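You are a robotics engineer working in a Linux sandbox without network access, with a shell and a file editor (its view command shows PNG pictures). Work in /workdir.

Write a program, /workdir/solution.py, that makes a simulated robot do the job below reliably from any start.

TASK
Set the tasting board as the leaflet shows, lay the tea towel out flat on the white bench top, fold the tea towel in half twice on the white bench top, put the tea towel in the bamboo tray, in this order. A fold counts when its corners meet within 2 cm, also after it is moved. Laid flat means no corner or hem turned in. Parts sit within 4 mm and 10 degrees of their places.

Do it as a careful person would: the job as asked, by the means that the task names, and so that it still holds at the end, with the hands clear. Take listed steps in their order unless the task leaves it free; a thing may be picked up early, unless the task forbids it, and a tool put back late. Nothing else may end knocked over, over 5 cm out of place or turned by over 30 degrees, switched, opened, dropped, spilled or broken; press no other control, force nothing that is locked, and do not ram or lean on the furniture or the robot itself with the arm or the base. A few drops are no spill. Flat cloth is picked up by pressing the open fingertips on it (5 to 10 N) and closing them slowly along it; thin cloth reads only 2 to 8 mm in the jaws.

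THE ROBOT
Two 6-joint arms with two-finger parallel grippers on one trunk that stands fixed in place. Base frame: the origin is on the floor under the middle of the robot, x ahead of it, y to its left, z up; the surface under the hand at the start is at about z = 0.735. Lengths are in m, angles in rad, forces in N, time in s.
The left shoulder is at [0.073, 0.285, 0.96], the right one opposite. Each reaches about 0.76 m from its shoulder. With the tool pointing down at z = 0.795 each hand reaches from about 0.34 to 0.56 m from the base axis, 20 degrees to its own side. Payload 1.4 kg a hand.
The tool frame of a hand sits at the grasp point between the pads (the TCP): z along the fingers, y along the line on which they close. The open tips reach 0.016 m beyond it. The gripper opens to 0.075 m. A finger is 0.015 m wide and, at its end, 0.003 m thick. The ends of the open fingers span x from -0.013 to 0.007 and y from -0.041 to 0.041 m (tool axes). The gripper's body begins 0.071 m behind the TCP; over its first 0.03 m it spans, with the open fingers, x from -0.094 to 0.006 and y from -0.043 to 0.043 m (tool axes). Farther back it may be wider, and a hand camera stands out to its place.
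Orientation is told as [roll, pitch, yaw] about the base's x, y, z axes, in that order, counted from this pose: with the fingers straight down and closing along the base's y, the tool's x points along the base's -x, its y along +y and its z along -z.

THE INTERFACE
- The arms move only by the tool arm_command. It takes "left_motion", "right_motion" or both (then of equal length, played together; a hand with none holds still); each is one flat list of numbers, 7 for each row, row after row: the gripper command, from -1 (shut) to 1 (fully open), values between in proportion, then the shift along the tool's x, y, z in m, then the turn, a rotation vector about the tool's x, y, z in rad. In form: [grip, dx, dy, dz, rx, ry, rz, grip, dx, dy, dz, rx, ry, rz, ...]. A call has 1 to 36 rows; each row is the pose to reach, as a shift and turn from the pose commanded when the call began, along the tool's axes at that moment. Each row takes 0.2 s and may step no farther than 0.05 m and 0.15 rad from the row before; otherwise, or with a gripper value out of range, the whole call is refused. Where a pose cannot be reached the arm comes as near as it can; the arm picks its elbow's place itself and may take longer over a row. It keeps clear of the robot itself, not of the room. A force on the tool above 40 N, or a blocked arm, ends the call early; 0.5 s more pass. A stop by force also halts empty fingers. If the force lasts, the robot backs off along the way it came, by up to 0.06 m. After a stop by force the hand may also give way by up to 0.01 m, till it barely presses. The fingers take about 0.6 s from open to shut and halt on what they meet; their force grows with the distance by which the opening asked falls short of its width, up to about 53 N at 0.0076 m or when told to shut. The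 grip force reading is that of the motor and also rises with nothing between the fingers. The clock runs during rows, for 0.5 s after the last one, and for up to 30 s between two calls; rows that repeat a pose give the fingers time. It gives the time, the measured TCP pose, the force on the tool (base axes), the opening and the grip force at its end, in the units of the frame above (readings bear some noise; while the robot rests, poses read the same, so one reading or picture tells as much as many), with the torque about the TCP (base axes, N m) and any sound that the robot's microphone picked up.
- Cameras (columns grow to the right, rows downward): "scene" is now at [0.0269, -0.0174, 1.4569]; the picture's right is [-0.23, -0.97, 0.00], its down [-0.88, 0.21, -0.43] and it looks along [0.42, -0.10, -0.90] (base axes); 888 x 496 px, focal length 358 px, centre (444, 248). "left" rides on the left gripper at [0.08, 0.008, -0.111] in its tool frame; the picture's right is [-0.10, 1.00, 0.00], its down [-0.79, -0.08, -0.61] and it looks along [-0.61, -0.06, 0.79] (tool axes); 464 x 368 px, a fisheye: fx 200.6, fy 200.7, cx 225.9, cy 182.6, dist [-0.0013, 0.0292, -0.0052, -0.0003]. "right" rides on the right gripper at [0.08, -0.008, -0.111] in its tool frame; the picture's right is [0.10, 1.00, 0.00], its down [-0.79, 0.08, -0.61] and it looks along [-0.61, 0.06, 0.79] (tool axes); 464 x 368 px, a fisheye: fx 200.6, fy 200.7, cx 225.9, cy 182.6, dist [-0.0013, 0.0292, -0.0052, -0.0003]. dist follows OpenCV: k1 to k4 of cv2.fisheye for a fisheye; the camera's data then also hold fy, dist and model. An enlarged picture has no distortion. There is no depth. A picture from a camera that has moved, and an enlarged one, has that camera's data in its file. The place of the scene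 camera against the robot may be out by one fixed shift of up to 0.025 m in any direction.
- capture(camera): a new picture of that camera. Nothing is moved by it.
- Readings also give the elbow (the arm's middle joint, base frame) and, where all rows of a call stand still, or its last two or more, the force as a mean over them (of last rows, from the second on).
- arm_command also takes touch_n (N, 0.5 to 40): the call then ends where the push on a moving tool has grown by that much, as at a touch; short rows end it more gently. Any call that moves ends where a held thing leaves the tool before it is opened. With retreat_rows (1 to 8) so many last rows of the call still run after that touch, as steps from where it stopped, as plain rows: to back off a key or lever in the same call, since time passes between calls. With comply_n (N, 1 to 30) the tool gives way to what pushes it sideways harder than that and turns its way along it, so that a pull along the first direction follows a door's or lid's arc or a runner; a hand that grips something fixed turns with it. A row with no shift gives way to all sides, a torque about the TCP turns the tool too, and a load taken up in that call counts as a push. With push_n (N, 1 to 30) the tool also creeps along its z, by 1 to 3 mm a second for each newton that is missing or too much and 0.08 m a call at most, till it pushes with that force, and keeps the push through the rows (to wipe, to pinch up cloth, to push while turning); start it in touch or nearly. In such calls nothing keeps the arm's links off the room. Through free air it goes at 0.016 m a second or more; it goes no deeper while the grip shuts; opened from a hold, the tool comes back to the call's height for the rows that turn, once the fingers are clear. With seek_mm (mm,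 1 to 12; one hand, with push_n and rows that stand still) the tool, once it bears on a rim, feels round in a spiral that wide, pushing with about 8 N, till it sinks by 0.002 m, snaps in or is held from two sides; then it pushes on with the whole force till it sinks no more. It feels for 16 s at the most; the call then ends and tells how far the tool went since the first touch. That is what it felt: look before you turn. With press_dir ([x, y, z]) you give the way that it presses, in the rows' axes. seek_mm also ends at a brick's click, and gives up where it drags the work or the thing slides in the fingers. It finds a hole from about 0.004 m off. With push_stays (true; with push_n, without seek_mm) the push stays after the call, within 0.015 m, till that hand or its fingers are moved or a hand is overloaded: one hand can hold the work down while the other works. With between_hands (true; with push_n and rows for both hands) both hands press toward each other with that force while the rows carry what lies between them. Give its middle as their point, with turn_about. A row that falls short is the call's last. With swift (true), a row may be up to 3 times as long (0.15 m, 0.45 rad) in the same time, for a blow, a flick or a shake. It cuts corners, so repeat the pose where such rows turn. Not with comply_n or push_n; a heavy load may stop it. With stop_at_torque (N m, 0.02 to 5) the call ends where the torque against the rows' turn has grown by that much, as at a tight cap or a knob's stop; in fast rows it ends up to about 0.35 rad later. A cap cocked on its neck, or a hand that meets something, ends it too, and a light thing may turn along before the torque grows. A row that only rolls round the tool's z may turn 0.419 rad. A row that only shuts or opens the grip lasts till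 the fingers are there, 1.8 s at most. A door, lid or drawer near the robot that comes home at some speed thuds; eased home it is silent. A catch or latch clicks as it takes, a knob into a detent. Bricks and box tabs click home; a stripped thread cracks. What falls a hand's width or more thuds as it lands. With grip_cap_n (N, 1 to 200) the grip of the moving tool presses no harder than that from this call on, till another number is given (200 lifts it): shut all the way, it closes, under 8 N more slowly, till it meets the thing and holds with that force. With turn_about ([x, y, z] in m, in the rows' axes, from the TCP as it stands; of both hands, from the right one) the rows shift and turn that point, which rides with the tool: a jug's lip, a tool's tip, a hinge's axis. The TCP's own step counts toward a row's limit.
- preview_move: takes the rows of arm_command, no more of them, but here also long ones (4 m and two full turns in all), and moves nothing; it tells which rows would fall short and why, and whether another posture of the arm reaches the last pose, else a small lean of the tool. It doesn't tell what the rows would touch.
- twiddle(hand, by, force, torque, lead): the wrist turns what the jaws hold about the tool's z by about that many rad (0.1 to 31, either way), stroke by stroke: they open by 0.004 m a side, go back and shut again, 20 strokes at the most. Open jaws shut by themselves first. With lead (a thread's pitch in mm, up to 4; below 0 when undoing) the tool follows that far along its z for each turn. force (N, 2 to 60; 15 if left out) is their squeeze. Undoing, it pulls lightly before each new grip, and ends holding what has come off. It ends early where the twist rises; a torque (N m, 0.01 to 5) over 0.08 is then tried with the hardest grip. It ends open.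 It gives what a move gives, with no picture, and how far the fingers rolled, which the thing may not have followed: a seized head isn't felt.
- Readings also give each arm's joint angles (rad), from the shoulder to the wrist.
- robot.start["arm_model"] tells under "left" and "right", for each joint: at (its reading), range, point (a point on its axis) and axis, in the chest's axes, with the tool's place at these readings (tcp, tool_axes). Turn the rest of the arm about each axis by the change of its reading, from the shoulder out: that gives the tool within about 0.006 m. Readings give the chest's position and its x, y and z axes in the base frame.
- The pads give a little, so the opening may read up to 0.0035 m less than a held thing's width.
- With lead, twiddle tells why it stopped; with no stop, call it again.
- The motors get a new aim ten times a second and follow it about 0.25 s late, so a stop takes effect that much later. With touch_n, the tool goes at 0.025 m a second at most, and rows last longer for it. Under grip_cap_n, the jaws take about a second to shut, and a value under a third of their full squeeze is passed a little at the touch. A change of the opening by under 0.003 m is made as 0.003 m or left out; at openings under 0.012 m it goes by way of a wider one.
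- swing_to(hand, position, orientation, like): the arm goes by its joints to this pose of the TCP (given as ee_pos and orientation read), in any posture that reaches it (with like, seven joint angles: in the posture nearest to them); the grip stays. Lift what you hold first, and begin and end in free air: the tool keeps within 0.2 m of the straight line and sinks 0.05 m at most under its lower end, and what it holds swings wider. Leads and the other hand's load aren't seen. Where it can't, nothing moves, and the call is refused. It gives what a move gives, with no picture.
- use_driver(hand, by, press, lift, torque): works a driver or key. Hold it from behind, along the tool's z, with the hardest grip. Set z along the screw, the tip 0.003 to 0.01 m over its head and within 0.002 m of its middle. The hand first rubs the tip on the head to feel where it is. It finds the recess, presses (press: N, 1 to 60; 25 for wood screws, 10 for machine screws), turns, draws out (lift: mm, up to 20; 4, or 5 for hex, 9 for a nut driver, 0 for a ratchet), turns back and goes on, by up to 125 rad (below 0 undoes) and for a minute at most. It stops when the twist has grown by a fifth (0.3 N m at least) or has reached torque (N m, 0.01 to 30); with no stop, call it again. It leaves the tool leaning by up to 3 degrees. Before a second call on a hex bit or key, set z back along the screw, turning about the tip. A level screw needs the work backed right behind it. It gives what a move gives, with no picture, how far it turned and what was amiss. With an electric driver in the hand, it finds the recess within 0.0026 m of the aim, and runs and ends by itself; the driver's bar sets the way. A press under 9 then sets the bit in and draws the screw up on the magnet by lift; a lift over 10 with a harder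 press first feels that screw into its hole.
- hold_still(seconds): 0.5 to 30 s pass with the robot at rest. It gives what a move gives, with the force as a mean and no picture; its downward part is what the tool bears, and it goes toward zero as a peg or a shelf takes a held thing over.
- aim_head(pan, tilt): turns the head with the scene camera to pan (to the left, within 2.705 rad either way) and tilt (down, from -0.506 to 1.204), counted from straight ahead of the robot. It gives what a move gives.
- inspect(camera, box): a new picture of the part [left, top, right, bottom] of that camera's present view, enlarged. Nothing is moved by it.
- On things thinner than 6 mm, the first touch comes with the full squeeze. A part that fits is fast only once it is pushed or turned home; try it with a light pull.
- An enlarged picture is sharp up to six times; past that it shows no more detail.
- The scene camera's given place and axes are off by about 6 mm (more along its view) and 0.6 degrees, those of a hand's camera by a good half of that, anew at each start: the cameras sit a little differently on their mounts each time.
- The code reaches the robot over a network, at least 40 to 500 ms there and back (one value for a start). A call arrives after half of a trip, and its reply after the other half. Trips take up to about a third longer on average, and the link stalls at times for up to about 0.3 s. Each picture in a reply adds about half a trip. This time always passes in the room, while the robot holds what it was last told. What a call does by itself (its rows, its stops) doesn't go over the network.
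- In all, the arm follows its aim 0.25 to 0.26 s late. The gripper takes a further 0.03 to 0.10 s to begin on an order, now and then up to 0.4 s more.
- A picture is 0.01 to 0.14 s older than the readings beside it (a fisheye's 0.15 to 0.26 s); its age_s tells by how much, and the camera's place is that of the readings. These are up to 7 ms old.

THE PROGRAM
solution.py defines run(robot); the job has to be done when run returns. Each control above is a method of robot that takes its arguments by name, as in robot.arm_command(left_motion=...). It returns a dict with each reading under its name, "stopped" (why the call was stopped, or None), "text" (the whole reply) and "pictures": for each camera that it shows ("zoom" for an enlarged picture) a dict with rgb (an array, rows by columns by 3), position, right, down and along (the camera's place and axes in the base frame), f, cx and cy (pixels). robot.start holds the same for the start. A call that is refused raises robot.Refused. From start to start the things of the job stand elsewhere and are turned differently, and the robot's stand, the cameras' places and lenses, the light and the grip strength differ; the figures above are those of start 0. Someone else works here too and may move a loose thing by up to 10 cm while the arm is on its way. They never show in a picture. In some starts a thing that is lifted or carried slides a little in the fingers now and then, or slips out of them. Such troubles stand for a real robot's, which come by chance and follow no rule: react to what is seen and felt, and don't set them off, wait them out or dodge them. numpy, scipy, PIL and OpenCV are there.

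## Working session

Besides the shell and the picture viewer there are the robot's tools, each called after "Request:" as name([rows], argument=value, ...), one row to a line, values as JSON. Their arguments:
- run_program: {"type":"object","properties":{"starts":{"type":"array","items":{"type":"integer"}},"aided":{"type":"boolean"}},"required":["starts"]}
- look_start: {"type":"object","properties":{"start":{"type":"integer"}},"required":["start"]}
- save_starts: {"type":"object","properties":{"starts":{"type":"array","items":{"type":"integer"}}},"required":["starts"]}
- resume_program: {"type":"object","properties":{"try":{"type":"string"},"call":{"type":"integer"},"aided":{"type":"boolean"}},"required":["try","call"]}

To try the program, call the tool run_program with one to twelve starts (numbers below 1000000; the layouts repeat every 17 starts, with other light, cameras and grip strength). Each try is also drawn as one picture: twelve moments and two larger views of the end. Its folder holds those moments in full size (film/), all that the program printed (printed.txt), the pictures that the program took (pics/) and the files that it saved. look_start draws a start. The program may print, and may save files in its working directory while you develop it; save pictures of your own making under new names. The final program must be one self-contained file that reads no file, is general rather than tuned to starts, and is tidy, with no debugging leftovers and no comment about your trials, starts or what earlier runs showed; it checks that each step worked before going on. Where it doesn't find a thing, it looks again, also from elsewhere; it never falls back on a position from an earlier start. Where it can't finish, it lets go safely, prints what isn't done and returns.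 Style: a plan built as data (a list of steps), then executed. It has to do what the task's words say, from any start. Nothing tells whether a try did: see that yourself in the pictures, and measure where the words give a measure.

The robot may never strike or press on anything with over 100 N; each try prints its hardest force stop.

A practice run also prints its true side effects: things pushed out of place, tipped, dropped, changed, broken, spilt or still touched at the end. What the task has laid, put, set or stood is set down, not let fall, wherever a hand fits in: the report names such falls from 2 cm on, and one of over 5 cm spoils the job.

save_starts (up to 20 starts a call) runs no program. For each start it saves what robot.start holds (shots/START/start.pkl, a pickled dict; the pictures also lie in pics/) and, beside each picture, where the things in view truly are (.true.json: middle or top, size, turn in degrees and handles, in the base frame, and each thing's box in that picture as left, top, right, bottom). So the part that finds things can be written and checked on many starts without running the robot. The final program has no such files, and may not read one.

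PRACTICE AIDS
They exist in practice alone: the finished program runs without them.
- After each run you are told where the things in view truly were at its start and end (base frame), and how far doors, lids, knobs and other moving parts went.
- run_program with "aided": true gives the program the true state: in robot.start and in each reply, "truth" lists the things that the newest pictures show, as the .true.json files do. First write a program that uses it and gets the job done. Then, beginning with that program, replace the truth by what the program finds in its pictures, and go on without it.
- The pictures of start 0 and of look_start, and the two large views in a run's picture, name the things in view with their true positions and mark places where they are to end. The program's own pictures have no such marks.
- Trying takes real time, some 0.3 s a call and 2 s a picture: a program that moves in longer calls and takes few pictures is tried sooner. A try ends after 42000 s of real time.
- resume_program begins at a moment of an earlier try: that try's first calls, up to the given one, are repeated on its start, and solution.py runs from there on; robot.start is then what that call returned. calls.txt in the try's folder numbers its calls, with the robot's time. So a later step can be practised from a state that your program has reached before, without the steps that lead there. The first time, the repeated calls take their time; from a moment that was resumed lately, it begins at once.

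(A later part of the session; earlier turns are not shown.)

```bash
cd /workdir/dev; python3 build.py final; grep -n "dbg\|_tb" ../solution.py | head; cat ../src/j_towel.py
```

```text
2978 lines
# ---------------------------------------------------------------- laying the towel out flat

INSET = 0.011  # how far inside the towel's edge the fingertips stand
CORNER_OPENINGS, HEM_OPENING = (0.041, 0.048), 0.043
CORNER_DIP, HEM_DIP = 0.015, 0.025  # how much the hand tilts so that the finger which gathers the cloth bears on it
STRIP = 0.024  # how far from the hem the outer fingers stand when the towel is taken by it
SWEEP = 0.07  # the pace at which a hanging hem meets the bench, so that it bends away behind even if it is curled
SKIM = 0.06  # how much the hand tilts so that the finger which irons a corner passes just over the towel
ARCH_SPANS, ARCH = (0.024, 0.031, 0.038, 0.045), 0.0055  # the openings from which the fingers arch a corner, and by how much
RIDGE = 0.004  # how much more a hem may fall short once it has been pulled out as far as it goes
HIGHEST_TIPS = np.array([0.012, 0.018, 0.018, 0.012])  # a near corner that stands higher would hook under in the fold
SPLAY = 0.028  # how far the fingers go inward as they come down on a raised hem
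DRAW_ON = 0.015  # how far the towel is drawn on as it is let go
LEAST_APART = 0.16  # how far the hands keep apart while the towel hangs from them
FAR_SIDE, NEAR_SIDE = 1, 3


def look_at_towel(job, layers=1):
    view = job.survey()
    points = cloth_points(view, job.bench)
    close = job.rig.zoom("scene", view, np.concatenate([points + 0.03 * way for way in (*np.eye(3), *-np.eye(3))]))
    dbg("TRUE", "look")
    return Cloth(close, points, BENCH_Z + 0.001 * layers)


def border_of(corners):
    return np.concatenate([np.linspace(a, b, 6, endpoint=False) for a, b in zip(corners, np.roll(corners, -1, 0))])


def choose_place(job):
    """The pose for the flat towel that has the most room round it and its corners in easy reach."""
    room, half = Room(job.blocks()), TOWEL_SIDE / 2
    rim = border_of(SQUARE * half)
    run_up = np.linspace([half + 0.07, -half], [half + 0.07, half], 6)

    def cost(place):
        border, corners = place(lifted(rim, 0.0)), place(lifted(SQUARE * half, 0.0))
        reach = norm((corners - [shoulder(hand) for hand in ("right", "right", "left", "left")])[:, :2])
        shortfalls = [0.08 - room.distance(border).min(), 0.04 - room.distance(place(lifted(run_up, 0.0))).min(),
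                      0.06 + beyond_edge(job.bench, BENCH_HALF, corners).max(), 0.3 - corners[:, 0].min(),
                      reach.max() - 0.52, 0.1 * abs(place.yaw)]
        return np.maximum(shortfalls, 0) ** 2 @ [1.5, 0.5, 2, 1, 1, 1]

    best = min((upright([x, y, BENCH_Z], yaw) for x in np.arange(0.36, 0.52, 0.01) for y in np.arange(-0.2, 0.4, 0.015)
                for yaw in np.arange(-4, 5) * 0.1), key=cost)
    if room.distance(best(lifted(rim, 0.0))).min() < 0:
        raise Undone("there is no room for the flat towel where both hands reach it")
    return best


def corner_nips(cloth, opening, point, along_edge, along_side):
    """The nips with the outer finger in a corner, from the directions of the edge to be held and of the other one."""
    outer, nips, side = cloth.inset(point, INSET), [], np.sign(cross(along_edge, along_side))
    for angle in np.arange(-1, 8) * np.pi / 12 + 0.05:
        inward = heading(bearing(along_edge) + side * angle)
        if cloth.depth_at(outer + np.outer([0.5, 1], opening * inward)).min() > 0.6 * INSET:
            nips.append(Nip(outer + opening / 2 * inward, -inward, opening, 0.9 * abs(angle - np.pi / 4), opening / 2, CORNER_DIP))
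    return nips


def on_creases(job, cloth, *corners):
    """On how many of the towel's likely creases these corners lie together."""
    return sum(min((corner.point - cloth.middle) @ way for corner in corners) > 0.02
               for way, area in job.creases if cloth.area < area)


def pair_worth(job, cloth, a, b):
    """How likely two corners, b next along the outline from a, are the ends of one hem."""
    apart = norm(a.point - b.point)
    length = min(apart / TOWEL_SIDE, 1.0) if apart < 1.12 * TOWEL_SIDE else 0.3
    trust = (a.trust + 0.1) * (b.trust + 0.1) * 0.1 ** on_creases(job, cloth, a, b)
    return trust * length / (1 + min(cloth.bow(a, b) / 0.04, 1.5))


def choose_corners(job, cloth, opening, doubt):
    """Pinches at the two corners that promise to open the towel most; None if no two are in reach.

    Doubt mixes the choice up."""
    corners = [corner._replace(trust=corner.trust * math.exp(doubt * job.chance.normal())) for corner in cloth.corners()]
    pairs = sorted(itertools.permutations(corners, 2), key=lambda pair: -pair_worth(job, cloth, *pair))
    best = (0.0, None)
    for a, b in pairs[:14]:
        worth = pair_worth(job, cloth, a, b)
        if worth < best[0]:
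            break
        nips = [corner_nips(cloth, opening, a.point, a.ahead, a.back), corner_nips(cloth, opening, b.point, b.back, b.ahead)]
        for hands, edge in ((("left", "right"), a.point - b.point), (("right", "left"), b.point - a.point)):
            turn = abs(wrap(bearing(edge) - np.pi / 2))
            pinches = plan_pinches(job, dict(zip(hands, nips))) if turn < 1.75 else None
            merit = worth * np.clip(ease_of(pinches) + 0.5 - 0.25 * turn, 0.05, 1.0)
            if pinches and merit > best[0] and can_pinch(job, pinches):
                best = (merit, pinches, a.trust, b.trust)
    dbg("pair", best[0], *best[2:], *[(h, p.nip.spot.round(3).tolist(), round(tool_yaw(p.tool), 2), round(p.ease, 2)) for h, p in (best[1] or {}).items()])
    return best[1]


def shake_out(job, cloth, layers):
    """Lifts the towel with one hand, by a loose corner if it can, and trails it down across its place."""
    place, room, opening = job.place, Room(job.blocks(tray_open=True)), max(CORNER_OPENINGS)
    nips = [nip._replace(cost=nip.cost + 0.5 * (1 - corner.trust) + 0.6 * on_creases(job, cloth, corner))
            for corner in cloth.corners() for nip in corner_nips(cloth, opening, corner.point, corner.ahead, corner.back)]
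    nips += [Nip(cloth.core(0.04), heading(angle), opening, 1.5, opening / 2, CORNER_DIP) for angle in np.arange(4) * np.pi / 4]
    pinches = easiest_pinch(job, nips, tray_open=True)
    if not pinches:
        raise Trouble("no hand reaches the towel")
    pinch(job, cloth, pinches, 7.0, 0.005, layers)
    job.creases, job.mended = [], {}
    (hand, (_, nip, tool)), = pinches.items()
    way, out = job.outer[hand] * place.R[:2, 1], facing_out(hand, nip.spot)
    turn, top = wrap(tool_yaw(tool) - out) + wrap(out - place.yaw), place.p[:2] - 0.14 * way
    steps = [(nip.spot + share * (top - nip.spot), rise, (1 - share) * turn)
             for share, rise in ((0.0, 0.1), (0.15, 0.25), (0.55, 0.36), (1.0, 0.38))]
    steps += [(top + by * way, rise, 0.0) for by, rise in ((0.14, 0.19), (0.24, 0.05), (0.27, 0.02))]
    haul(job, {hand: [holding_at(job, room, hand, at(point, BENCH_Z + rise), tool_axes(place.yaw + angle, 0.1))[1]
                      for point, rise, angle in steps]})
    dbg("TRUE", "laid")
    smooth_out(job, [hand], opening, DRAW_ON * way)


def held_edge(points):
    """The middle between the hands' points, and the way from the right one to the left one."""
    return (points["left"] + points["right"]) / 2, (points["left"] - points["right"])[:2]


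def side_by_side(job, middles, edge, axes):
    """Ways for the hands that hold the ends of an edge; they turn toward parallel where they would come too close."""
    room, ways = Room(job.blocks(tray_open=True)), {hand: [] for hand in SIDES}
    toe = {hand: wrap(bearing(R[:, 1]) - bearing(edge)) for hand, R in axes.items()}
    for middle in middles:
        trials = ({hand: holding_at(job, room, hand, middle + side / 2 * at(edge, 0), rot(-UP * share * toe[hand]) @ axes[hand])[1]
                   for hand, side in SIDES.items()} for share in (0.0, 0.25, 0.5, 0.75, 1.0))
        tried = []
        for poses in trials:
            tried.append((job.rig.gap(poses, HOLDING_BALLS), poses))
            if tried[-1][0] > 0.008:
                break
        for hand, pose in max(tried, key=lambda trial: trial[0])[1].items():
            ways[hand].append(pose)
    return ways


def lift_by_edge(job, pinches, high, turn):
    """Lifts the held edge till its middle is at a point, turning it on the way; gives the hands' axes there."""
    middle, edge = held_edge({hand: tips_of(job.rig.pose(hand)) for hand in SIDES})
    ways = {hand: [] for hand in SIDES}
    for share, rise in ((0.05, 0.25), (0.25, 0.6), (0.6, 0.9), (1.0, 1.0)):
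        spin, point = rot(UP * turn * share), middle + (high - middle) * [share, share, rise]
        apart = max(norm(edge), min(norm(edge) + 0.12 * rise, LEAST_APART))
        step = side_by_side(job, [point], spin @ at(apart * unit(edge), 0), {hand: spin @ pinches[hand].tool.R for hand in SIDES})
        ways = {hand: way + step[hand] for hand, way in ways.items()}
    haul(job, ways)
    return {hand: way[-1].R for hand, way in ways.items()}


def hang_up(job, cloth, pinches):
    """Lifts the towel by two corners and stretches it between them over its place.

    Gives the turn that this took, and how far the hands are apart."""
    rig, place = job.rig, job.place
    pinch(job, cloth, pinches, 7.0, 0.005)
    job.creases, job.mended = [], {}
    _, edge = held_edge({hand: tips_of(rig.pose(hand)) for hand in SIDES})
    turn, high = wrap(bearing(place.R[:, 1]) - bearing(edge)), at(place.p, BENCH_Z + 1.08 * TOWEL_SIDE)
    axes, apart = lift_by_edge(job, pinches, high, turn), max(norm(edge), LEAST_APART)
    for wanted in np.arange(apart + 0.012, 1.4 * TOWEL_SIDE, 0.02):
        haul(job, side_by_side(job, [high], wanted * place.R[:, 1], axes), pace=0.01)
        apart = norm(tips_of(rig.pose("left")) - tips_of(rig.pose("right")))
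        if wanted - apart > 0.012:
            break
    dbg("TRUE", "hung", apart)
    return turn, max(apart - 0.003, LEAST_APART)


def trail_down(job, pinches, turn, apart, goal, way, length):
    """Lays the hanging towel down, going this way, till the fingertips are at a goal with so much of it behind them."""
    room, end = Room(job.blocks()), goal[2] - BENCH_Z
    axes = {hand: rot(UP * turn) @ tool_axes(tool_yaw(pinches[hand].tool), 0.1) for hand in SIDES}
    for run_up in length + np.arange(0.065, 0.01, -0.01):
        steps = ((run_up, length + 0.035), (run_up - 0.1, length - 0.035), (0.45 * length + 0.01, 0.45 * length + 0.01),
                 (0.04, end + 0.015), (0.0, end))
        ways = side_by_side(job, [at(goal - back * way, BENCH_Z + rise) for back, rise in steps], apart * job.place.R[:, 1], axes)
        if min(room.gap(poses[0], HOLDING_BALLS) for poses in ways.values()) > 0.012:
            break
    haul(job, {hand: poses[:1] for hand, poses in ways.items()}, pace=0.02)
    job.rig.grip(SIDES, 0.0, rows=5)
    dbg("TRUE", "ready", [job.rig.pose(h).R[:, 2].round(2).tolist() for h in SIDES])
    haul(job, {hand: poses[1:] for hand, poses in ways.items()}, pace=[SWEEP, 0.045, 0.035, 0.02], turn=0.25)
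    dbg("TRUE", "laid")


def lay_out(job, cloth, pinches, inset):
    """Lifts the towel by two corners, so far inside them, and lays it down again with the same face up."""
    middle, edge = held_edge({hand: each.nip.spot for hand, each in pinches.items()})
    way, opening = job.place.R[:, 0] * np.sign(cross(edge, cloth.middle - middle)), pinches["left"].nip.opening
    turn, apart = hang_up(job, cloth, pinches)
    outward = np.mean([rot(UP * turn) @ at(each.nip.way, 0) for each in pinches.values()], 0)
    length = TOWEL_SIDE - inset - opening * np.clip(outward @ way, 0, 1)
    goal = job.place.p + (length - TOWEL_SIDE / 2 - DRAW_ON) * way + (inset + 0.004 + BACK) * UP
    trail_down(job, pinches, turn, apart, goal, way, length)
    smooth_out(job, SIDES, opening, DRAW_ON * way[:2])
    job.creases = [(way[:2], 1.15 * cloth.area)]


def hem_pinches(job, cloth, square):
    """Pinches at both ends of the near hem that close across it, and how far the outer fingers are from it."""
    middles, hem = middles_of(square), unit(square[3] - square[0])
    out = unit(middles[NEAR_SIDE] - middles[FAR_SIDE])
    for inset in (STRIP, STRIP + 0.014):
        spot = cloth.edge_toward(square.mean(0), out) - (inset + HEM_OPENING / 2) * out
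        reach = {hand: min(norm(cloth.edge_toward(finger, side * hem) - finger)
                           for finger in spot + np.outer([-0.5, 0.5], HEM_OPENING * out)) for hand, side in SIDES.items()}
        nips = {hand: [Nip(spot + (reach[hand] - by) * side * hem, out, HEM_OPENING, 15 * (by - INSET), HEM_OPENING / 2, HEM_DIP)
                       for by in (INSET, INSET + 0.015)] for hand, side in SIDES.items()}
        pinches = checked_pinches(job, nips) if min(reach.values()) > 0.11 else None
        if pinches:
            return pinches, inset
    return None, None


def turn_over(job, cloth, pinches, inset):
    """Lifts the towel by its near hem and lays it down the other way up, so that what was tucked under lies on top."""
    way, length = job.place.R[:, 0], TOWEL_SIDE - inset - HEM_OPENING
    near = job.place(lifted(SQUARE[[0, 3]] * TOWEL_SIDE / 2, 0.0))
    closer = np.clip(min(-0.01 - beyond_edge(job.bench, BENCH_HALF, near).max(), near[:, 0].min() - 0.255), 0, 0.06)
    goal = job.place.p + (length - TOWEL_SIDE / 2 - closer) * way + 0.009 * UP
    trail_down(job, pinches, *hang_up(job, cloth, pinches), goal, way, length)
    release(job, {hand: 0.02 * way for hand in SIDES}, 0.02)
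    job.turned_over = True


def iron(job, cloth, gap, layers=1):
    """Takes the curl out of a corner.

    One finger pins the towel while the other strokes out over the corner, in steps; at each it arches the cloth a little."""
    wide, narrow, pin = 0.07, 0.013, max(0.06, 2.2 * gap.cut + 0.02)
    pinches = easiest_pinch(job, [Nip(gap.point - (pin - wide / 2) * way, way, wide, abs(angle), (wide - narrow) / 2, -SKIM)
                                  for angle in (-0.4, -0.2, 0.0, 0.2, 0.4) for way in [heading(bearing(gap.way) + angle)]])
    for hand, (ease, nip, tool) in (pinches or {}).items():
        start = nip._replace(spot=nip.spot - nip.slide * nip.way, opening=narrow)
        press_on(job, cloth, {hand: Pinch(ease, start, when_shut(nip, tool))}, 7.0, 0.003, layers)
        stroked = max(0.018, pin - wide)
        foot = stroked + ARCH_SPANS[0]
        stances = [(-SKIM, pin, pin - narrow), (-SKIM, pin, stroked), (SKIM, foot, stroked), (0.0, foot, stroked + ARCH)]
        for span in ARCH_SPANS[1:]:
            stances += [(-1.5 * SKIM, foot, foot - span), (0.0, foot, foot - span + ARCH)]
        walk_fingers(job, hand, rot(at(SKIM * across(nip.way), 0)) @ tool.R, gap.point, nip.way, stances)
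        lift_off(job, [hand])


def pull_hem(job, cloth, gap):
    """Pins the towel with one hand; the other comes down on a raised hem with an inward stroke that splays it, and pulls."""
    rig, out = job.rig, at(gap.way, 0)
    crest = job.scene.on_level(job.scene.project(at(gap.point - gap.size * gap.way, BENCH_Z)), BENCH_Z + 0.012)[:2]
    half = ((gap.point - crest) @ gap.way + SPLAY - 0.012) / 2
    pull = [Nip(crest + (half - SPLAY) * gap.way, across(gap.way), FULL_OPENING)]
    pin = [Nip(gap.point - 0.26 * gap.way, heading(bearing(across(gap.way)) + angle), FULL_OPENING, 0.3 * abs(angle))
           for angle in (-0.8, -0.4, 0.0, 0.4, 0.8)]
    puller = max(SIDES, key=lambda hand: ease_of(plan_pinches(job, {hand: pull, OTHER[hand]: pin}, spare=half)))
    pinches = checked_pinches(job, {puller: pull, OTHER[puller]: pin}, spare=half)
    if not pinches:
        return
    down = {hand: each.tool.shifted(-half * out * (hand == puller)) for hand, each in pinches.items()}
    come_over(job, cloth, pinches)
    for hand in SIDES:
        above = down[hand].shifted(0.021 * UP + SPLAY * out * (hand == puller))
        push_on(rig, {hand: [above]}, pace=0.012)
        sight_close(job, hand, cloth, pinches[hand].nip.spot, 0.002)
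        rig.settle(hand, above)
    dbg("TRUE", "above", puller, (rig.pose(puller).p - down[puller].p) * 1e3)
    push_on(rig, {hand: [pose] for hand, pose in down.items()}, pace=0.004, then_press=7.0)
    dbg("TRUE", "splayed", (rig.pose(puller).p - down[puller].p) * 1e3)
    push_on(rig, {puller: [rig.pose(puller).shifted(free_stroke(job, puller, 2 * half * gap.way, FULL_OPENING))]},
            pace=0.005, press=7.0)
    dbg("TRUE", "pulled", (rig.pose(puller).p - down[puller].p) * 1e3, 2e3 * half, [rig.state[h + "_contact_force"] for h in SIDES])
    lift_off(job, SIDES)


def flaws_among(gaps, leeway):
    """By the number of a gap that tells of a corner or a hem that is turned in: how large the flaw is."""
    corners = {number: gap.cut for number, gap in enumerate(gaps[:4]) if gap.cut > 0.0085 + leeway / 4 or gap.size > 0.02 + leeway}
    return corners | {number: gap.size for number, gap in enumerate(gaps) if number >= 4 and gap.size > 0.01 + leeway}


def corner_heights(job, cloth, square):
    """How high the hands' cameras show the corners' tips to stand."""
    pinches = checked_pinches(job, crease_nips(FIRST_FOLD, middles_of(square)[[0, 2]]))
    if not pinches:
        return np.zeros(4)
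    come_over(job, cloth, pinches)
    right, left = job.hand_view("right"), job.hand_view("left")
    heights = np.array([cloth.tip_height(corner, view) for corner, view in zip(square, (right, right, left, left))])
    dbg("HEIGHTS", heights * 1e3, square.round(3).tolist())
    return heights


def mend(job, cloth, gaps, flaws, tries):
    """Pulls out a hem or irons a corner, so many times or while that gains; False if there is nothing to try."""
    for number, size in sorted(flaws.items(), key=lambda flaw: (flaw[0] < 4, -flaw[1])):
        before = job.mended.setdefault(number, [])
        if 0.008 < size < 0.042 and (len(before) < tries or size < min(before) - 0.004):
            before.append(size)
            dbg("MEND", number, size)
            (iron if number < 4 else pull_hem)(job, cloth, gaps[number])
            return True
    return False


def lay_anew(job, cloth, square):
    """Lifts the towel and lays it down again: by a hem if its square is known, else by two corners, else by one."""
    on_tray = job.tray and np.mean(beyond_edge(job.tray, TRAY_HALF, lifted(cloth.line, BENCH_Z)) < 0) > 0.4
    setbacks = 6 if on_tray or len(job.creases) > 1 else job.setbacks % 7
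    job.lays, job.setbacks = job.lays + 1, job.setbacks + 1
    pinches, inset = hem_pinches(job, cloth, square) if square is not None and setbacks < 3 else (None, None)
    if pinches:
        dbg("LAY", "lay_out" if job.turned_over else "turn_over", inset)
        (lay_out if job.turned_over else turn_over)(job, cloth, pinches, inset)
    elif setbacks < 6 and (pinches := choose_corners(job, cloth, CORNER_OPENINGS[job.lays % 2], 0.1 * min(job.lays - 1, 4))):
        dbg("LAY", "lay_out", INSET)
        lay_out(job, cloth, pinches, INSET)
    else:
        dbg("LAY", "shake", on_tray)
        shake_out(job, cloth, 8 if on_tray else 2)
    job.setbacks = 0


def spread(job):
    """Lays the towel out flat: by two corners till it is open, then by a hem, over and back, till nothing is turned in."""
    for hand in SIDES:
        tune(job, hand)
    job.creases, job.folds = [(way, 0.75 * TOWEL_SIDE ** 2) for way in job.folds] or job.creases, []
    while job.has_time():
        cloth, job.place, turned = look_at_towel(job), choose_place(job), job.turned_over
        if cloth.area < (0.65 if turned else 0.8) * TOWEL_SIDE ** 2:
            lay_anew(job, cloth, None)
            continue
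        square, leeway = cloth.square(job.place.yaw, FAR_SIDE if turned else None), min(0.0002 * job.lays, 0.004)
        gaps = cloth.gaps(square)
        dbg("GAPS", turned, *[f"{g.size * 1e3:.0f}/{g.cut * 1e3:.0f}" for g in gaps[:4]], *["|" + ",".join(f"{g.size * 1e3:.0f}" for g in gaps[k:k + 3]) for k in (4, 7, 10, 13)], cloth.area / TOWEL_SIDE ** 2)
        flaws = {number: size for number, size in flaws_among(gaps, leeway).items() if number in (0, 3) or not turned}
        worst = max(gap.size for gap in gaps)
        if (worst < 0.05 or turned) and mend(job, cloth, gaps, flaws, 1):
            continue
        if not turned and not flaws_among(gaps, leeway + RIDGE):
            heights = corner_heights(job, cloth, square)
            if mend(job, cloth, gaps, {number: height for number, height in enumerate(heights) if height > 0.009}, 2):
                continue
            if (heights < HIGHEST_TIPS + leeway).all():
                job.creases, job.lays, job.curled_end = [], 0, 1.0 if heights[1] > heights[2] else -1.0
                return
        lay_anew(job, cloth, square if worst < (0.11 if turned else 0.06) else None)
    raise Undone("the towel doesn't come out flat")


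def pull_square(job):
    """Pulls the flat towel out along its shorter diagonal, since wrinkles across that would skew the folds."""
    rig, cloth = job.rig, look_at_towel(job)
    tips = np.array([gap.point for gap in cloth.gaps(cloth.square(job.place.yaw))[:4]])
    lengths = norm(tips[2:] - tips[:2])
    right, left = tips[np.argmin(lengths)::2]
    outward = {"left": unit(left - right), "right": unit(right - left)}
    nips = {hand: [Nip(tip - inset * way, heading(bearing(way) + angle), HEM_OPENING, 10 * inset + 0.2 * abs(math.cos(angle)))
                   for inset in (0.045, 0.07) for angle in np.arange(4) * np.pi / 4]
            for (hand, way), tip in zip(outward.items(), (left, right))}
    pinches = checked_pinches(job, nips) if np.ptp(lengths) > 0.008 else None
    dbg("DIAGONALS", lengths, bool(pinches))
    if pinches:
        press_on(job, cloth, pinches, 7.0, 0.008)
        push_on(rig, {hand: [rig.pose(hand).shifted(free_stroke(job, hand, 0.025 * way, HEM_OPENING))]
                      for hand, way in outward.items()}, pace=0.005, press=7.0)
        dbg("TRUE", "stretched")
        lift_off(job, SIDES)


def put_cloth_down(job, hands):
    """Lowers whatever these hands still hold of the towel onto the bench, and lets it go."""
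    rig = job.rig
    holding = [hand for hand in hands if rig.width(hand) > 0.35 * LAYER and rig.pose(hand).p[2] > BENCH_Z + 0.05]
    if len(holding) == 1:
        empty = OTHER[holding[0]]
        rig.grip([empty], 0.036)
        job.park([empty])
    if holding:
        tips = {hand: tips_of(rig.pose(hand)) for hand in holding}
        middle = sum(tips.values()) / len(tips)
        over = at(job.place.p + 0.05 * job.place.R[:, 0], max(middle[2], BENCH_Z + 0.1))
        down = at(job.place.p - 0.07 * job.place.R[:, 0], BENCH_Z + 0.02)
        points = {hand: [p + at(tip - middle, 0) for p in (over, (over + down) / 2, down)] for hand, tip in tips.items()}
        push_on(rig, along(job, points, {hand: tool_axes(tool_yaw(rig.pose(hand)), 0.1) for hand in holding}))
    holding = holding or hands
    if all(hand in job.outer and rig.pose(hand).p[2] < BENCH_Z + 0.06 for hand in holding):
        smooth_out(job, holding, HEM_OPENING, np.zeros(2))
    else:
        release(job, {hand: np.zeros(2) for hand in holding}, 0.036)
```

Request:
run_program(starts=[237], aided=true)

```text
start 237: the program ran to its end; ended at 6 s after 10 calls; force stops 0; side effects: none; picture: runs/071_start237/film.png
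truly, at the start (base frame, m): tasting board middle [0.452, -0.4, 0.743], turned -78.0 degrees; clay teapot middle [0.449, -0.223, 0.759], turned -156.0 degrees; teapot lid middle [0.289, -0.421, 0.748], turned 96.0 degrees; tasting cup middle [0.29, -0.345, 0.752], turned 76.0 degrees; tasting cup middle [0.331, -0.065, 0.752], turned 4.0 degrees; tasting cup middle [0.312, -0.242, 0.752], turned -174.0 degrees; tea towel middle [0.437, 0.017, 0.75], its own corners [[0.392, 0.132, 0.736], [0.387, 0.024, 0.736], [0.512, -0.058, 0.736], [0.51, 0.089, 0.736]], 34% lying open; white bench top top [0.57, -0.01, 0.735], turned -90.0 degrees; bamboo tray top [0.41, 0.325, 0.739], turned -90.0 degrees; bamboo tray middle [0.41, 0.325, 0.746], turned -90.0 degrees; leaflet middle [0.743, -0.266, 0.868], turned -103.0 degrees
truly, at the end (base frame, m): tasting board middle [0.452, -0.4, 0.743], turned -78.0 degrees; clay teapot middle [0.449, -0.223, 0.759], turned -156.0 degrees; teapot lid middle [0.289, -0.421, 0.748], turned 96.0 degrees; tasting cup middle [0.29, -0.345, 0.752], turned 76.0 degrees; tasting cup middle [0.331, -0.065, 0.752], turned 4.0 degrees; tasting cup middle [0.312, -0.242, 0.752], turned -174.0 degrees; tea towel middle [0.437, 0.017, 0.75], its own corners [[0.392, 0.132, 0.736], [0.387, 0.024, 0.736], [0.512, -0.058, 0.736], [0.51, 0.089, 0.736]], 34% lying open; white bench top top [0.57, -0.01, 0.735], turned -90.0 degrees; bamboo tray top [0.41, 0.325, 0.739], turned -90.0 degrees
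look the bench over: the scene camera sees the bench too nearly edge-on to work by
look the bench over: the scene camera sees the bench too nearly edge-on to work by
look the bench over: the scene camera sees the bench too nearly edge-on to work by
Not done: look the bench over; put the teapot in its place; put the lid in its place; put the cup 1 in its place; put the cup 2 in its place; put the cup 3 in its place; lay the towel out flat; pull the towel square; fold the towel in half; press the crease flat; iron the corners; turn the towel lengthwise; fold the towel in half again; iron the top corner; turn the towel to the tray; put the towel in the tray; check the towel in the tray; check the board; take the hands clear
```

```bash
cd /workdir; cat src/g_tea.py; cat dev/hook.py
```

```text
# ---------------------------------------------------------------- setting the board

Grasp = namedtuple("Grasp", "ease hand lean take put")  # take, put: the tool's yaw at both ends
LEANS = (-0.3, -0.15, 0.0, 0.12, 0.25, 0.38, 0.5, 0.62)
YAWS = np.radians(np.arange(0, 360, 10))
PART_GRIP = 20.0


def holding(kind, place, yaw, lean):
    """The tool's pose when it holds a part that stands in this place."""
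    R = tool_axes(yaw, lean)
    return Pose(place.p + UP * kind.held_at - R[:, 2] * (TIP - kind.sunk), R)


def open_for(kind, taking):
    return min(kind.width + (0.024 if taking else 0.012), FULL_OPENING)


def ease_table(job, hand, kind, place, taking, without=None):
    """How well a hand can hold a part in a place, for each lean and each yaw from the part's own."""
    room, cloth = Room(job.blocks(without)), Room(b for b in job.cloth_blocks if norm(b.pose.p - place.p) < 0.12)
    balls = hand_balls(open_for(kind, taking))
    sight = np.array([[0.08 * share, 0, -0.111 * share, 0.0] for share in (0.25, 0.4, 0.55, 0.7)])
    cone, body = sight + np.outer([0.022, 0.018, 0.014, 0.009], [0, 0, 0, 1]), Room(ROBOT_BLOCKS)
    table = np.full((len(LEANS), len(YAWS)), -9.0)
    for (i, lean), (j, turn) in itertools.product(enumerate(LEANS), enumerate(YAWS)):
        askew = abs(math.sin(turn)) if kind is POT else 0.0
        tool = holding(kind, place, place.yaw + turn, lean)
        reach = min(job.rig.slack(hand, tool), job.rig.slack(hand, tool.shifted(0.045 * UP)) + 0.15) / 0.7
        if askew > 0.58 or reach < 0:
            continue
        clear = min(room.gap(tool, balls) / 0.013, room.gap(tool, sight) / 0.01 + 0.5,
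                    body.gap(tool.shifted(0.05 * UP), cone) / 0.02 + 0.6)
        cost = 0.5 * lean ** 2 + 0.15 * max(lean, -4 * lean) + 0.3 * askew ** 2 + 0.03 * abs(wrap(place.yaw + turn - facing_out(hand, tool.p)))
        cost += 12 * min(max(0.006 - cloth.gap(tool, balls), 0), 0.03)
        cost += sum(0.3 for who, tried in job.failed
                    if who == hand and norm(tried.p - tool.p) < 0.03 and norm(rotvec(tried.R.T @ tool.R)) < 0.3)
        if clear > 0.1:
            table[i, j] = min(reach, clear, 1.0) - cost
    return table


def best_grasp(hand, kind, start, takes, goal, puts):
    """The best way for one hand to move a part, from the ease tables at both ends."""
    pairs = np.minimum(takes[:, :, None], puts[:, None, :]) + 0.3 * (takes[:, :, None] + puts[:, None, :])
    if kind is POT:
        pairs = np.where(np.eye(len(YAWS), dtype=bool), pairs, -99.0)
    i, j, k = np.unravel_index(pairs.argmax(), pairs.shape)
    return Grasp(min(takes[i, j], puts[i, k]), hand, LEANS[i], start.yaw + YAWS[j], goal.yaw + YAWS[k])


def free_spots(job, kind, without=None):
    """Places on the bare bench with room for a part and the fingers."""
    room = Room(job.blocks(without) + job.cloth_blocks)
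    grid = lifted(list(itertools.product(np.arange(0.24, 0.6, 0.04), np.arange(-0.6, 0.61, 0.04))), BENCH_Z)
    need = 0.075 if kind is POT else 0.055
    return [p for p, free in zip(grid, room.distance(grid)) if free > need and job.in_open(p, 0.06)]


def plan_move(job, part, goal):
    """A grasp that takes a part to its goal, or to a stop on the bench from where another grasp does; or None."""
    kind = part.kind
    takes = {hand: ease_table(job, hand, kind, part.pose, True, part) for hand in SIDES}
    puts = {hand: ease_table(job, hand, kind, goal, False, part) for hand in SIDES}
    direct = max(best_grasp(hand, kind, part.pose, takes[hand], goal, puts[hand]) for hand in SIDES)
    best = (direct.ease + 0.15, direct, None)
    if direct.ease < 0.25:
        spots = sorted(free_spots(job, kind, part), key=lambda p: sum(
            min(abs(norm(p[:2] - shoulder(hand)[:2]) - 0.38) + 0.1 * (ease.max() < 0.3) * 9 for hand, ease in end.items())
            for end in (takes, puts)) + 0.1 * norm(p - part.pose.p))
        for spot, yaw in itertools.product(spots[:6], np.arange(8) * np.pi / 4 if kind is POT else [0.0]):
            stop = upright(spot, yaw)
            there = {hand: ease_table(job, hand, kind, stop, True, part) for hand in SIDES}
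            first = max(best_grasp(hand, kind, part.pose, takes[hand], stop, there[hand]) for hand in SIDES)
            second = max(best_grasp(hand, kind, stop, there[hand], goal, puts[hand]) for hand in SIDES)
            best = max(best, (min(first.ease, second.ease), first, stop), key=lambda option: option[0])
    return best[1:] if best[1].ease > -2 else None


def draw_board_in(job):
    """Sets the fingertips in an empty seat and draws the board a little toward the nearer shoulder, if there is room."""
    rig, hand = job.rig, min(SIDES, key=lambda each: norm(job.board.p - shoulder(each)))
    spot = min((job.board(seat.place.p) for seat in SEATS if seat.kind is CUP and seat.name not in job.placed),
               key=lambda p: norm(p - shoulder(hand)))
    yaw, others = facing_out(hand, spot), Room(block for part in job.loose for block in part_blocks(part))
    tool = max((tips_at(spot, tool_axes(yaw, lean)) for lean in LEANS), key=lambda pose: min(rig.slack(hand, pose), 0.6))
    pull = -0.045 * at(heading(yaw), 0)
    if rig.slack(hand, tool) < 0.1 or others.distance(border_of(slab_corners(job.board, BOARD_HALF)) + pull).min() < 0.02:
        return
    job.come_to({hand: drawn_in(rig, hand, tool.shifted(0.05 * UP))}, 0.012)
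    if not job.sight_board(hand, job.hand_view(hand), job.on_board()):
        rig.move({hand: [tool.shifted(0.02 * UP), tool]}, pace=0.008, then_press=4.0)
        rig.move({hand: [rig.pose(hand).shifted(pull)]}, pace=0.006, press=4.0)
        lift_off(job, [hand])


def fit_in_hand_view(job, hand, view, kind, edges, guess, *slacks):
    """A part's pose in an enlarged picture by a hand's camera; a later (shift, tilt) counts if it fits clearly better."""
    reach = (0.06 if kind is POT else 0.035) + 1.5 * slacks[-1][0]
    close = job.rig.zoom(hand, view, guess(UP * kind.height * 0.6) + reach * np.concatenate([np.eye(3), -np.eye(3)]))
    fits = [fit_part(edges, close, guess, shift, tilt, job.finger_mask(hand, close)) for shift, tilt in slacks]
    fit = max(enumerate(fits), key=lambda each: each[1].share - 0.1 * each[0])[1]
    dbg("shares", *[each.share for each in fits])
    if fit.share < 0.45:
        raise Trouble(f"the hand's camera doesn't show the {kind.name} clearly")
    if kind is POT:
        return spout_turn(close, fit.pose, np.arange(-0.6, 0.61, 0.1)), close
    return fit.pose, close


def sight_part(job, hand, part, far):
    """Sets a hand right by a standing part as its camera sees it."""
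    view, kind, guess = job.hand_view(hand), part.kind, part.pose
    if far:
        if hand not in job.offsets:
            with contextlib.suppress(Trouble):
                job.sight_board(hand, view, job.on_board())
        lift = guess.p[2] - BENCH_Z
        view.pose = view.pose.shifted(-UP * lift)
        spots = spots_of(kind, view, guess.p, 0.1)
        view.pose = view.pose.shifted(UP * lift)
        spot = min(spots, key=lambda s: norm(s - guess.p[:2]), default=guess.p[:2])
        if norm(spot - guess.p[:2]) < 0.045:
            guess = Pose(at(spot, guess.p[2]), guess.R)
    seen, close = fit_in_hand_view(job, hand, view, kind, kind.edges, guess, (0.01, 0.04) if far else (0.004, 0.015))
    dbg("part seen", (seen.p - part.pose.p) * 1e3, np.degrees(rotvec(seen.R @ part.pose.R.T)))
    if norm(seen.p[:2] - part.pose.p[:2]) > 0.04 or abs(wrap(seen.yaw - part.pose.yaw)) > 0.3:
        raise Trouble(f"the {kind.name} isn't where it was")
    job.rig.register(hand, [view, close], Pose(seen.p, turn_between(UP, seen.R[:, 2])), upright(part.pose.p))


def take(job, part, grasp):
    rig, hand, kind = job.rig, grasp.hand, part.kind
    tool = holding(kind, part.pose, grasp.take, grasp.lean)
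    job.failed.append((hand, tool))
    job.come_to({hand: drawn_in(rig, hand, tool.shifted(UP * (0.06 if kind is POT else 0.05)))}, open_for(kind, True))
    sight_part(job, hand, part, True)
    above = tool.shifted(UP * (kind.height - kind.held_at + kind.sunk + 0.008))
    rig.move({hand: [drawn_in(rig, hand, above, 0.0)]}, pace=0.015)
    sight_part(job, hand, part, False)
    rig.move({hand: [above.toward(tool, 0.3), tool]}, pace=0.008)
    for _ in range(3):
        sight_part(job, hand, part, False)
        if norm(rig.pose(hand).p - tool.p) < 0.0022:
            break
        rig.settle(hand, tool)
    dbg("at grasp", tool.inverse()(rig.pose(hand).p) * 1e3)
    rig.grip([hand], kind.width + 0.005)
    rig.grip([hand], 0.0, grip_cap_n=PART_GRIP)
    rig.grip([hand], 0.0, rows=3)
    dbg("width", rig.width(hand), rig.state[hand + "_finger_force"])
    if abs(rig.width(hand) - kind.width) > 0.005:
        raise Trouble(f"the fingers missed the {kind.name}")
    standing = part.pose if kind is POT else upright(part.pose.p, grasp.take)
    job.held[hand] = Part(kind, rig.pose(hand).inverse() @ standing)
    job.loose = [other for other in job.loose if other is not part]
    job.failed.pop()


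def sight_held(job, hand, view, edges):
    """Finds how the part sits in the fingers; gives its pose in the room."""
    rig, (kind, held) = job.rig, job.held[hand]
    if rig.width(hand) < kind.width - 0.008:
        raise Trouble(f"the {kind.name} has slipped out")
    seen, _ = fit_in_hand_view(job, hand, view, kind, edges, rig.pose(hand) @ held, (0.0015, 0.015), (0.006, 0.12))
    job.held[hand] = Part(kind, rig.pose(hand).inverse() @ seen)
    dbg("held", (job.held[hand].pose.p - held.p) * 1e3, np.degrees(rotvec(job.held[hand].pose.R @ held.R.T)))
    return seen


def tool_for(job, hand, place):
    """The tool's pose that has the held part in this place."""
    return place @ job.held[hand].pose.inverse()


def carry(job, hand, place):
    """Takes the held part low over the other things to a place."""
    rig, (kind, held) = job.rig, job.held[hand]
    body = np.concatenate([kind.body[::8], POT_LIMBS[:, :3]]) if kind is POT else kind.body[::8]
    balls = np.concatenate([hand_balls(kind.width), np.insert(held(body), 3, 0.002, axis=1)])
    tool = tool_for(job, hand, place)
    way = way_over(rig, hand, tool.at_height(max(tool.p[2], rig.pose(hand).p[2] + 0.015)), balls,
                   Room(job.blocks() + job.cloth_blocks))
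    rig.move({hand: way[:1]}, pace=0.015)
    rig.move({hand: way[1:]})


def let_go(job, hand):
    rig, kind = job.rig, job.held.pop(hand).kind
    rig.grip([hand], open_for(kind, False), rows=2)
    rig.move({hand: [drawn_in(rig, hand, rig.pose(hand).shifted(0.028 * UP), 0.0)]}, pace=0.012)


def stand_on_bench(job, hand, place):
    rig = job.rig
    carry(job, hand, place.shifted(0.02 * UP))
    with contextlib.suppress(Trouble):
        sight_held(job, hand, job.hand_view(hand), job.held[hand].kind.edges)
    rig.move({hand: [tool_for(job, hand, place.shifted(0.012 * UP))]}, pace=0.015)
    for depth in (0.006, 0.012, 0.018):
        tool = tool_for(job, hand, place.shifted(-depth * UP))
        rig.move({hand: [tool]}, pace=0.004)
        if rig.pose(hand).p[2] > tool.p[2] + 0.004:
            break
    let_go(job, hand)


def seat_pose(job, seat):
    """Where a part belongs now; the lid goes by the pot as it stands."""
    if seat.kind is LID:
        return job.board @ upright(at(job.placed["teapot"].p, seat.place.p[2]))
    return job.board @ seat.place


def misfit(seen, place):
    """A part's distance from its place, its height over it and its tilt."""
    return norm((seen.p - place.p)[:2]), seen.p[2] - place.p[2], math.acos(min(seen.R[2, 2], 1.0))


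def yaw_for_seat(job, grasp, seat):
    """The best yaw of the tool for putting the held part in its seat."""
    place = seat_pose(job, seat)
    eases = ease_table(job, grasp.hand, seat.kind, place, False)[LEANS.index(grasp.lean)]
    if seat.kind is POT:
        turn = tool_yaw(tool_for(job, grasp.hand, place)) - place.yaw
        eases = np.where(np.abs(wrap(YAWS - turn)) < YAWS[1], eases, -9)
    if eases.max() < -2:
        raise Trouble("the board has been moved out of this grasp's reach")
    return place.yaw + YAWS[eases.argmax()]


def set_in_seat(job, grasp, seat):
    """Lowers the held part into its seat by eye."""
    rig, hand, kind, yaw = job.rig, grasp.hand, seat.kind, grasp.put

    def goal(height):
        place = seat_pose(job, seat)
        return upright(place.p + height * UP, place.yaw if kind is POT else yaw)

    def tool_over(height):
        """The tool's pose for the part at this height, as upright as the arm can have it."""
        now = rig.pose(hand) @ job.held[hand].pose
        tools = [tool_for(job, hand, Pose(goal(height).p, now.toward(goal(height), share).R)) for share in (1, 0.5, 0)]
        return next((tool for tool in tools if rig.slack(hand, tool) > 0.02), tools[-1])

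    carry(job, hand, goal(kind.drop + 0.02))
    sunk = False
    for attempt in range(16):
        view = job.hand_view(hand)
        if not sunk or kind is CUP:
            sight_held(job, hand, view, kind.seated_edges if kind is LID else kind.edges)
        if job.sight_board(hand, view, job.on_board() + [Part(kind, rig.pose(hand) @ job.held[hand].pose)]):
            yaw = yaw_for_seat(job, grasp, seat)
            carry(job, hand, goal(kind.drop + 0.02))
            continue
        seen = rig.pose(hand) @ job.held[hand].pose
        off, height, tilt = misfit(seen, goal(0))
        dbg("seat", sunk, (seen.p - goal(0).p) * 1e3, np.degrees(tilt), np.degrees(wrap(seen.yaw - goal(0).yaw)))
        if height < 0.0018 and off < 0.003:
            return
        sunk = not sunk and height < kind.drop + 0.007 and off < kind.play * (1 + attempt / 16)
        if sunk:
            rig.settle(hand, rig.pose(hand).shifted(-(height + 0.002) * UP), sink=True)
        else:
            rig.settle(hand, tool_over(kind.drop + (0.004 if attempt else 0.006)))
    raise Trouble(f"the {kind.name} doesn't go into its place")


def look_round(job, kind):
    """Has the hands' cameras look for parts of a kind that the scene camera doesn't show."""
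    for hand in sorted(SIDES, key=lambda each: norm(job.board.p - shoulder(each))):
        tune(job, hand)
        job.come_to({hand: Pose(shoulder(hand) + [0.29, 0, -0.03], TOOL_DOWN)}, FULL_OPENING)
        found = [part for part in job.loose_parts(hand, job.hand_view(hand)) if part.kind is kind]
        job.park()
        if found:
            job.loose += found
            return found
    raise Unseen(f"no loose {kind.name} is in view")


def place_part(job, seat):
    """Puts a loose part of the right kind in a seat and checks how it sits."""
    if seat.name in job.placed:
        return
    for _ in range(3):
        job.survey()
        goal = seat_pose(job, seat)
        parts = sorted((part for part in job.loose if part.kind is seat.kind), key=lambda p: norm(p.pose.p - goal.p))
        if not parts and seat in seats_filled(job.board_view, job.board, 2.0):
            job.placed[seat.name] = seat.place
            return
        parts = parts or look_round(job, seat.kind)
        part, move = next(((part, move) for part in parts for move in [plan_move(job, part, goal)] if move), (None, None))
        if not move:
            if min(norm((goal.p - shoulder(hand))[:2]) for hand in SIDES) > 0.55:
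                draw_board_in(job)
            raise Trouble(f"no hand can move the {seat.kind.name}")
        grasp, stop = move
        dbg("grasp", seat.name, *grasp, stop and stop.p)
        take(job, part, grasp)
        if stop is None:
            break
        stand_on_bench(job, grasp.hand, stop if seat.kind is POT else upright(stop.p, grasp.put))
    else:
        raise Trouble(f"the {seat.kind.name} can't be brought to its place")
    hand = grasp.hand
    set_in_seat(job, grasp, seat)
    guess = job.rig.pose(hand) @ job.held[hand].pose
    let_go(job, hand)
    view = job.hand_view(hand)
    job.sight_board(hand, view, job.on_board() + [Part(seat.kind, guess)])
    seen, _ = fit_in_hand_view(job, hand, view, seat.kind, seat.kind.seated_edges, guess, (0.0015, 0.015), (0.005, 0.1))
    off, height, tilt = misfit(seen, job.board @ seat.place)
    turn = abs(wrap(seen.yaw - job.board.yaw)) if seat.kind is POT else 0.0
    dbg("PLACED", seat.name, (job.board.inverse()(seen.p) - seat.place.p) * 1e3, np.degrees(tilt), np.degrees(turn))
    if off > 0.0033 or height > 0.55 * seat.kind.drop or tilt > 0.1 or turn > 0.12:
        raise Trouble(f"the {seat.kind.name} doesn't sit right")
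    job.placed[seat.name] = job.board.inverse() @ levelled(seen, (job.board @ seat.place).p[2])


def check_board(job):
    """Takes the parts that have left their seats for loose again."""
    filled = set()
    for _ in range(3):
        job.survey()
        filled.update(seat.name for seat in seats_filled(job.board_view, job.board, 2.0))
        if filled >= set(job.placed):
            return
    job.placed = {name: place for name, place in job.placed.items() if name in filled}
import time as _time, pickle as _pickle, traceback as _tb
np.set_printoptions(precision=3,suppress=True,linewidth=200)
_log=open('dbg.txt','w'); _S=dict(n=0,rig=None,t0=_time.time())
import os as _os
_D='/workdir/data/'+_os.path.basename(_os.getcwd()); _os.makedirs(_D,exist_ok=True); _cf=open(_D+'/calls.pks','wb')
def _towel():
    t=[x for x in _S.get('truth') or [] if x['name']=='tea towel' and 'own_corners' in x]; return t[0] if t else None
def dbg(*a):
    if a and isinstance(a[0],str) and a[0]=='TRUE':
        t=_towel(); r=_S['rig']
        if not t: return
        C=np.array(t['own_corners']); _S.setdefault('marks',[]).append(dict(n=_S['n'],tag=a[1],C=C,open=t.get('lies_open'),top=t['top_z'],tools={h:tuple(r.pose(h)) for h in SIDES},w={h:r.width(h) for h in SIDES}))
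        a=a+(t.get('lies_open'),t['top_z'],(C*1000).round().astype(int).tolist(),*[(h[0],(tips_of(r.pose(h))*1000).round().astype(int).tolist(),round(r.width(h)*1000,1)) for h in SIDES if r.pose(h).p[0]>0.1])
    r=_S['rig']; t=r.state.get('clock',0) if r else 0
    print(f"{_S['n']:4d} {t:6.1f}",*[np.round(x,4) if isinstance(x,(float,np.ndarray,np.floating)) else x for x in a],file=_log,flush=True)
_call=Rig.call
def _c(self,tool,**k):
    _S['rig']=self; r=_call(self,tool,**k); _S['n']+=1
    if _S['n']==1: _S['t0']=_time.time()
    if tool=='arm_command':
        _pickle.dump(dict(n=_S['n'],k=k,aim={h:tuple(self.aim[h]) for h in SIDES},st={a:b for a,b in r.items() if a not in('pictures','truth')}),_cf); _cf.flush()
        if r['stopped'] or 'out of reach' in r['text']: dbg('STOP',(r['stopped'] or '')[:80],*[(h[0],self.pose(h).p.round(3).tolist(),r[h+'_contact_force']) for h in SIDES],'gap %.3f'%arms_gap({h:self.reading(h) for h in SIDES},hand_balls(0.03)))
    if r.get('truth') is not None: _S['truth']=r['truth']
    return r
Rig.call=_c
_view=Rig.view
def _v(self,camera,picture,white=None):
    v=_view(self,camera,picture,white)
    _pickle.dump(dict(n=_S['n'],cam=camera,pic={k:(cv2.imencode('.png',x)[1] if k=='rgb' else x) for k,x in picture.items()},white=v.white,pose=tuple(v.pose),truth=_S.get('truth'),tools={h:tuple(self.pose(h)) for h in SIDES},state={k:x for k,x in self.state.items() if k not in('pictures','text','truth','arm_model')}),open(f"{_D}/{_S['n']}.pkl",'wb'))
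    return v
Rig.view=_v
_print=print
def print(*a,**k):
    if 'file' not in k:
        dbg('PRINT',*a)
        if str(a[0]).startswith('lay the towel out flat:'): return
    _print(*a,**k)
_run=run
def run(robot):
    try: globals().get('main',_run)(robot)
    except Exception:
        dbg(_tb.format_exc()); _print(_tb.format_exc()[-600:])
    finally:
        _pickle.dump(_S.get('marks',[]),open('marks.pkl','wb')); _print('real',int(_time.time()-_S['t0']),'clock',_S['rig'].state.get('clock'),'calls',_S['n'])
```

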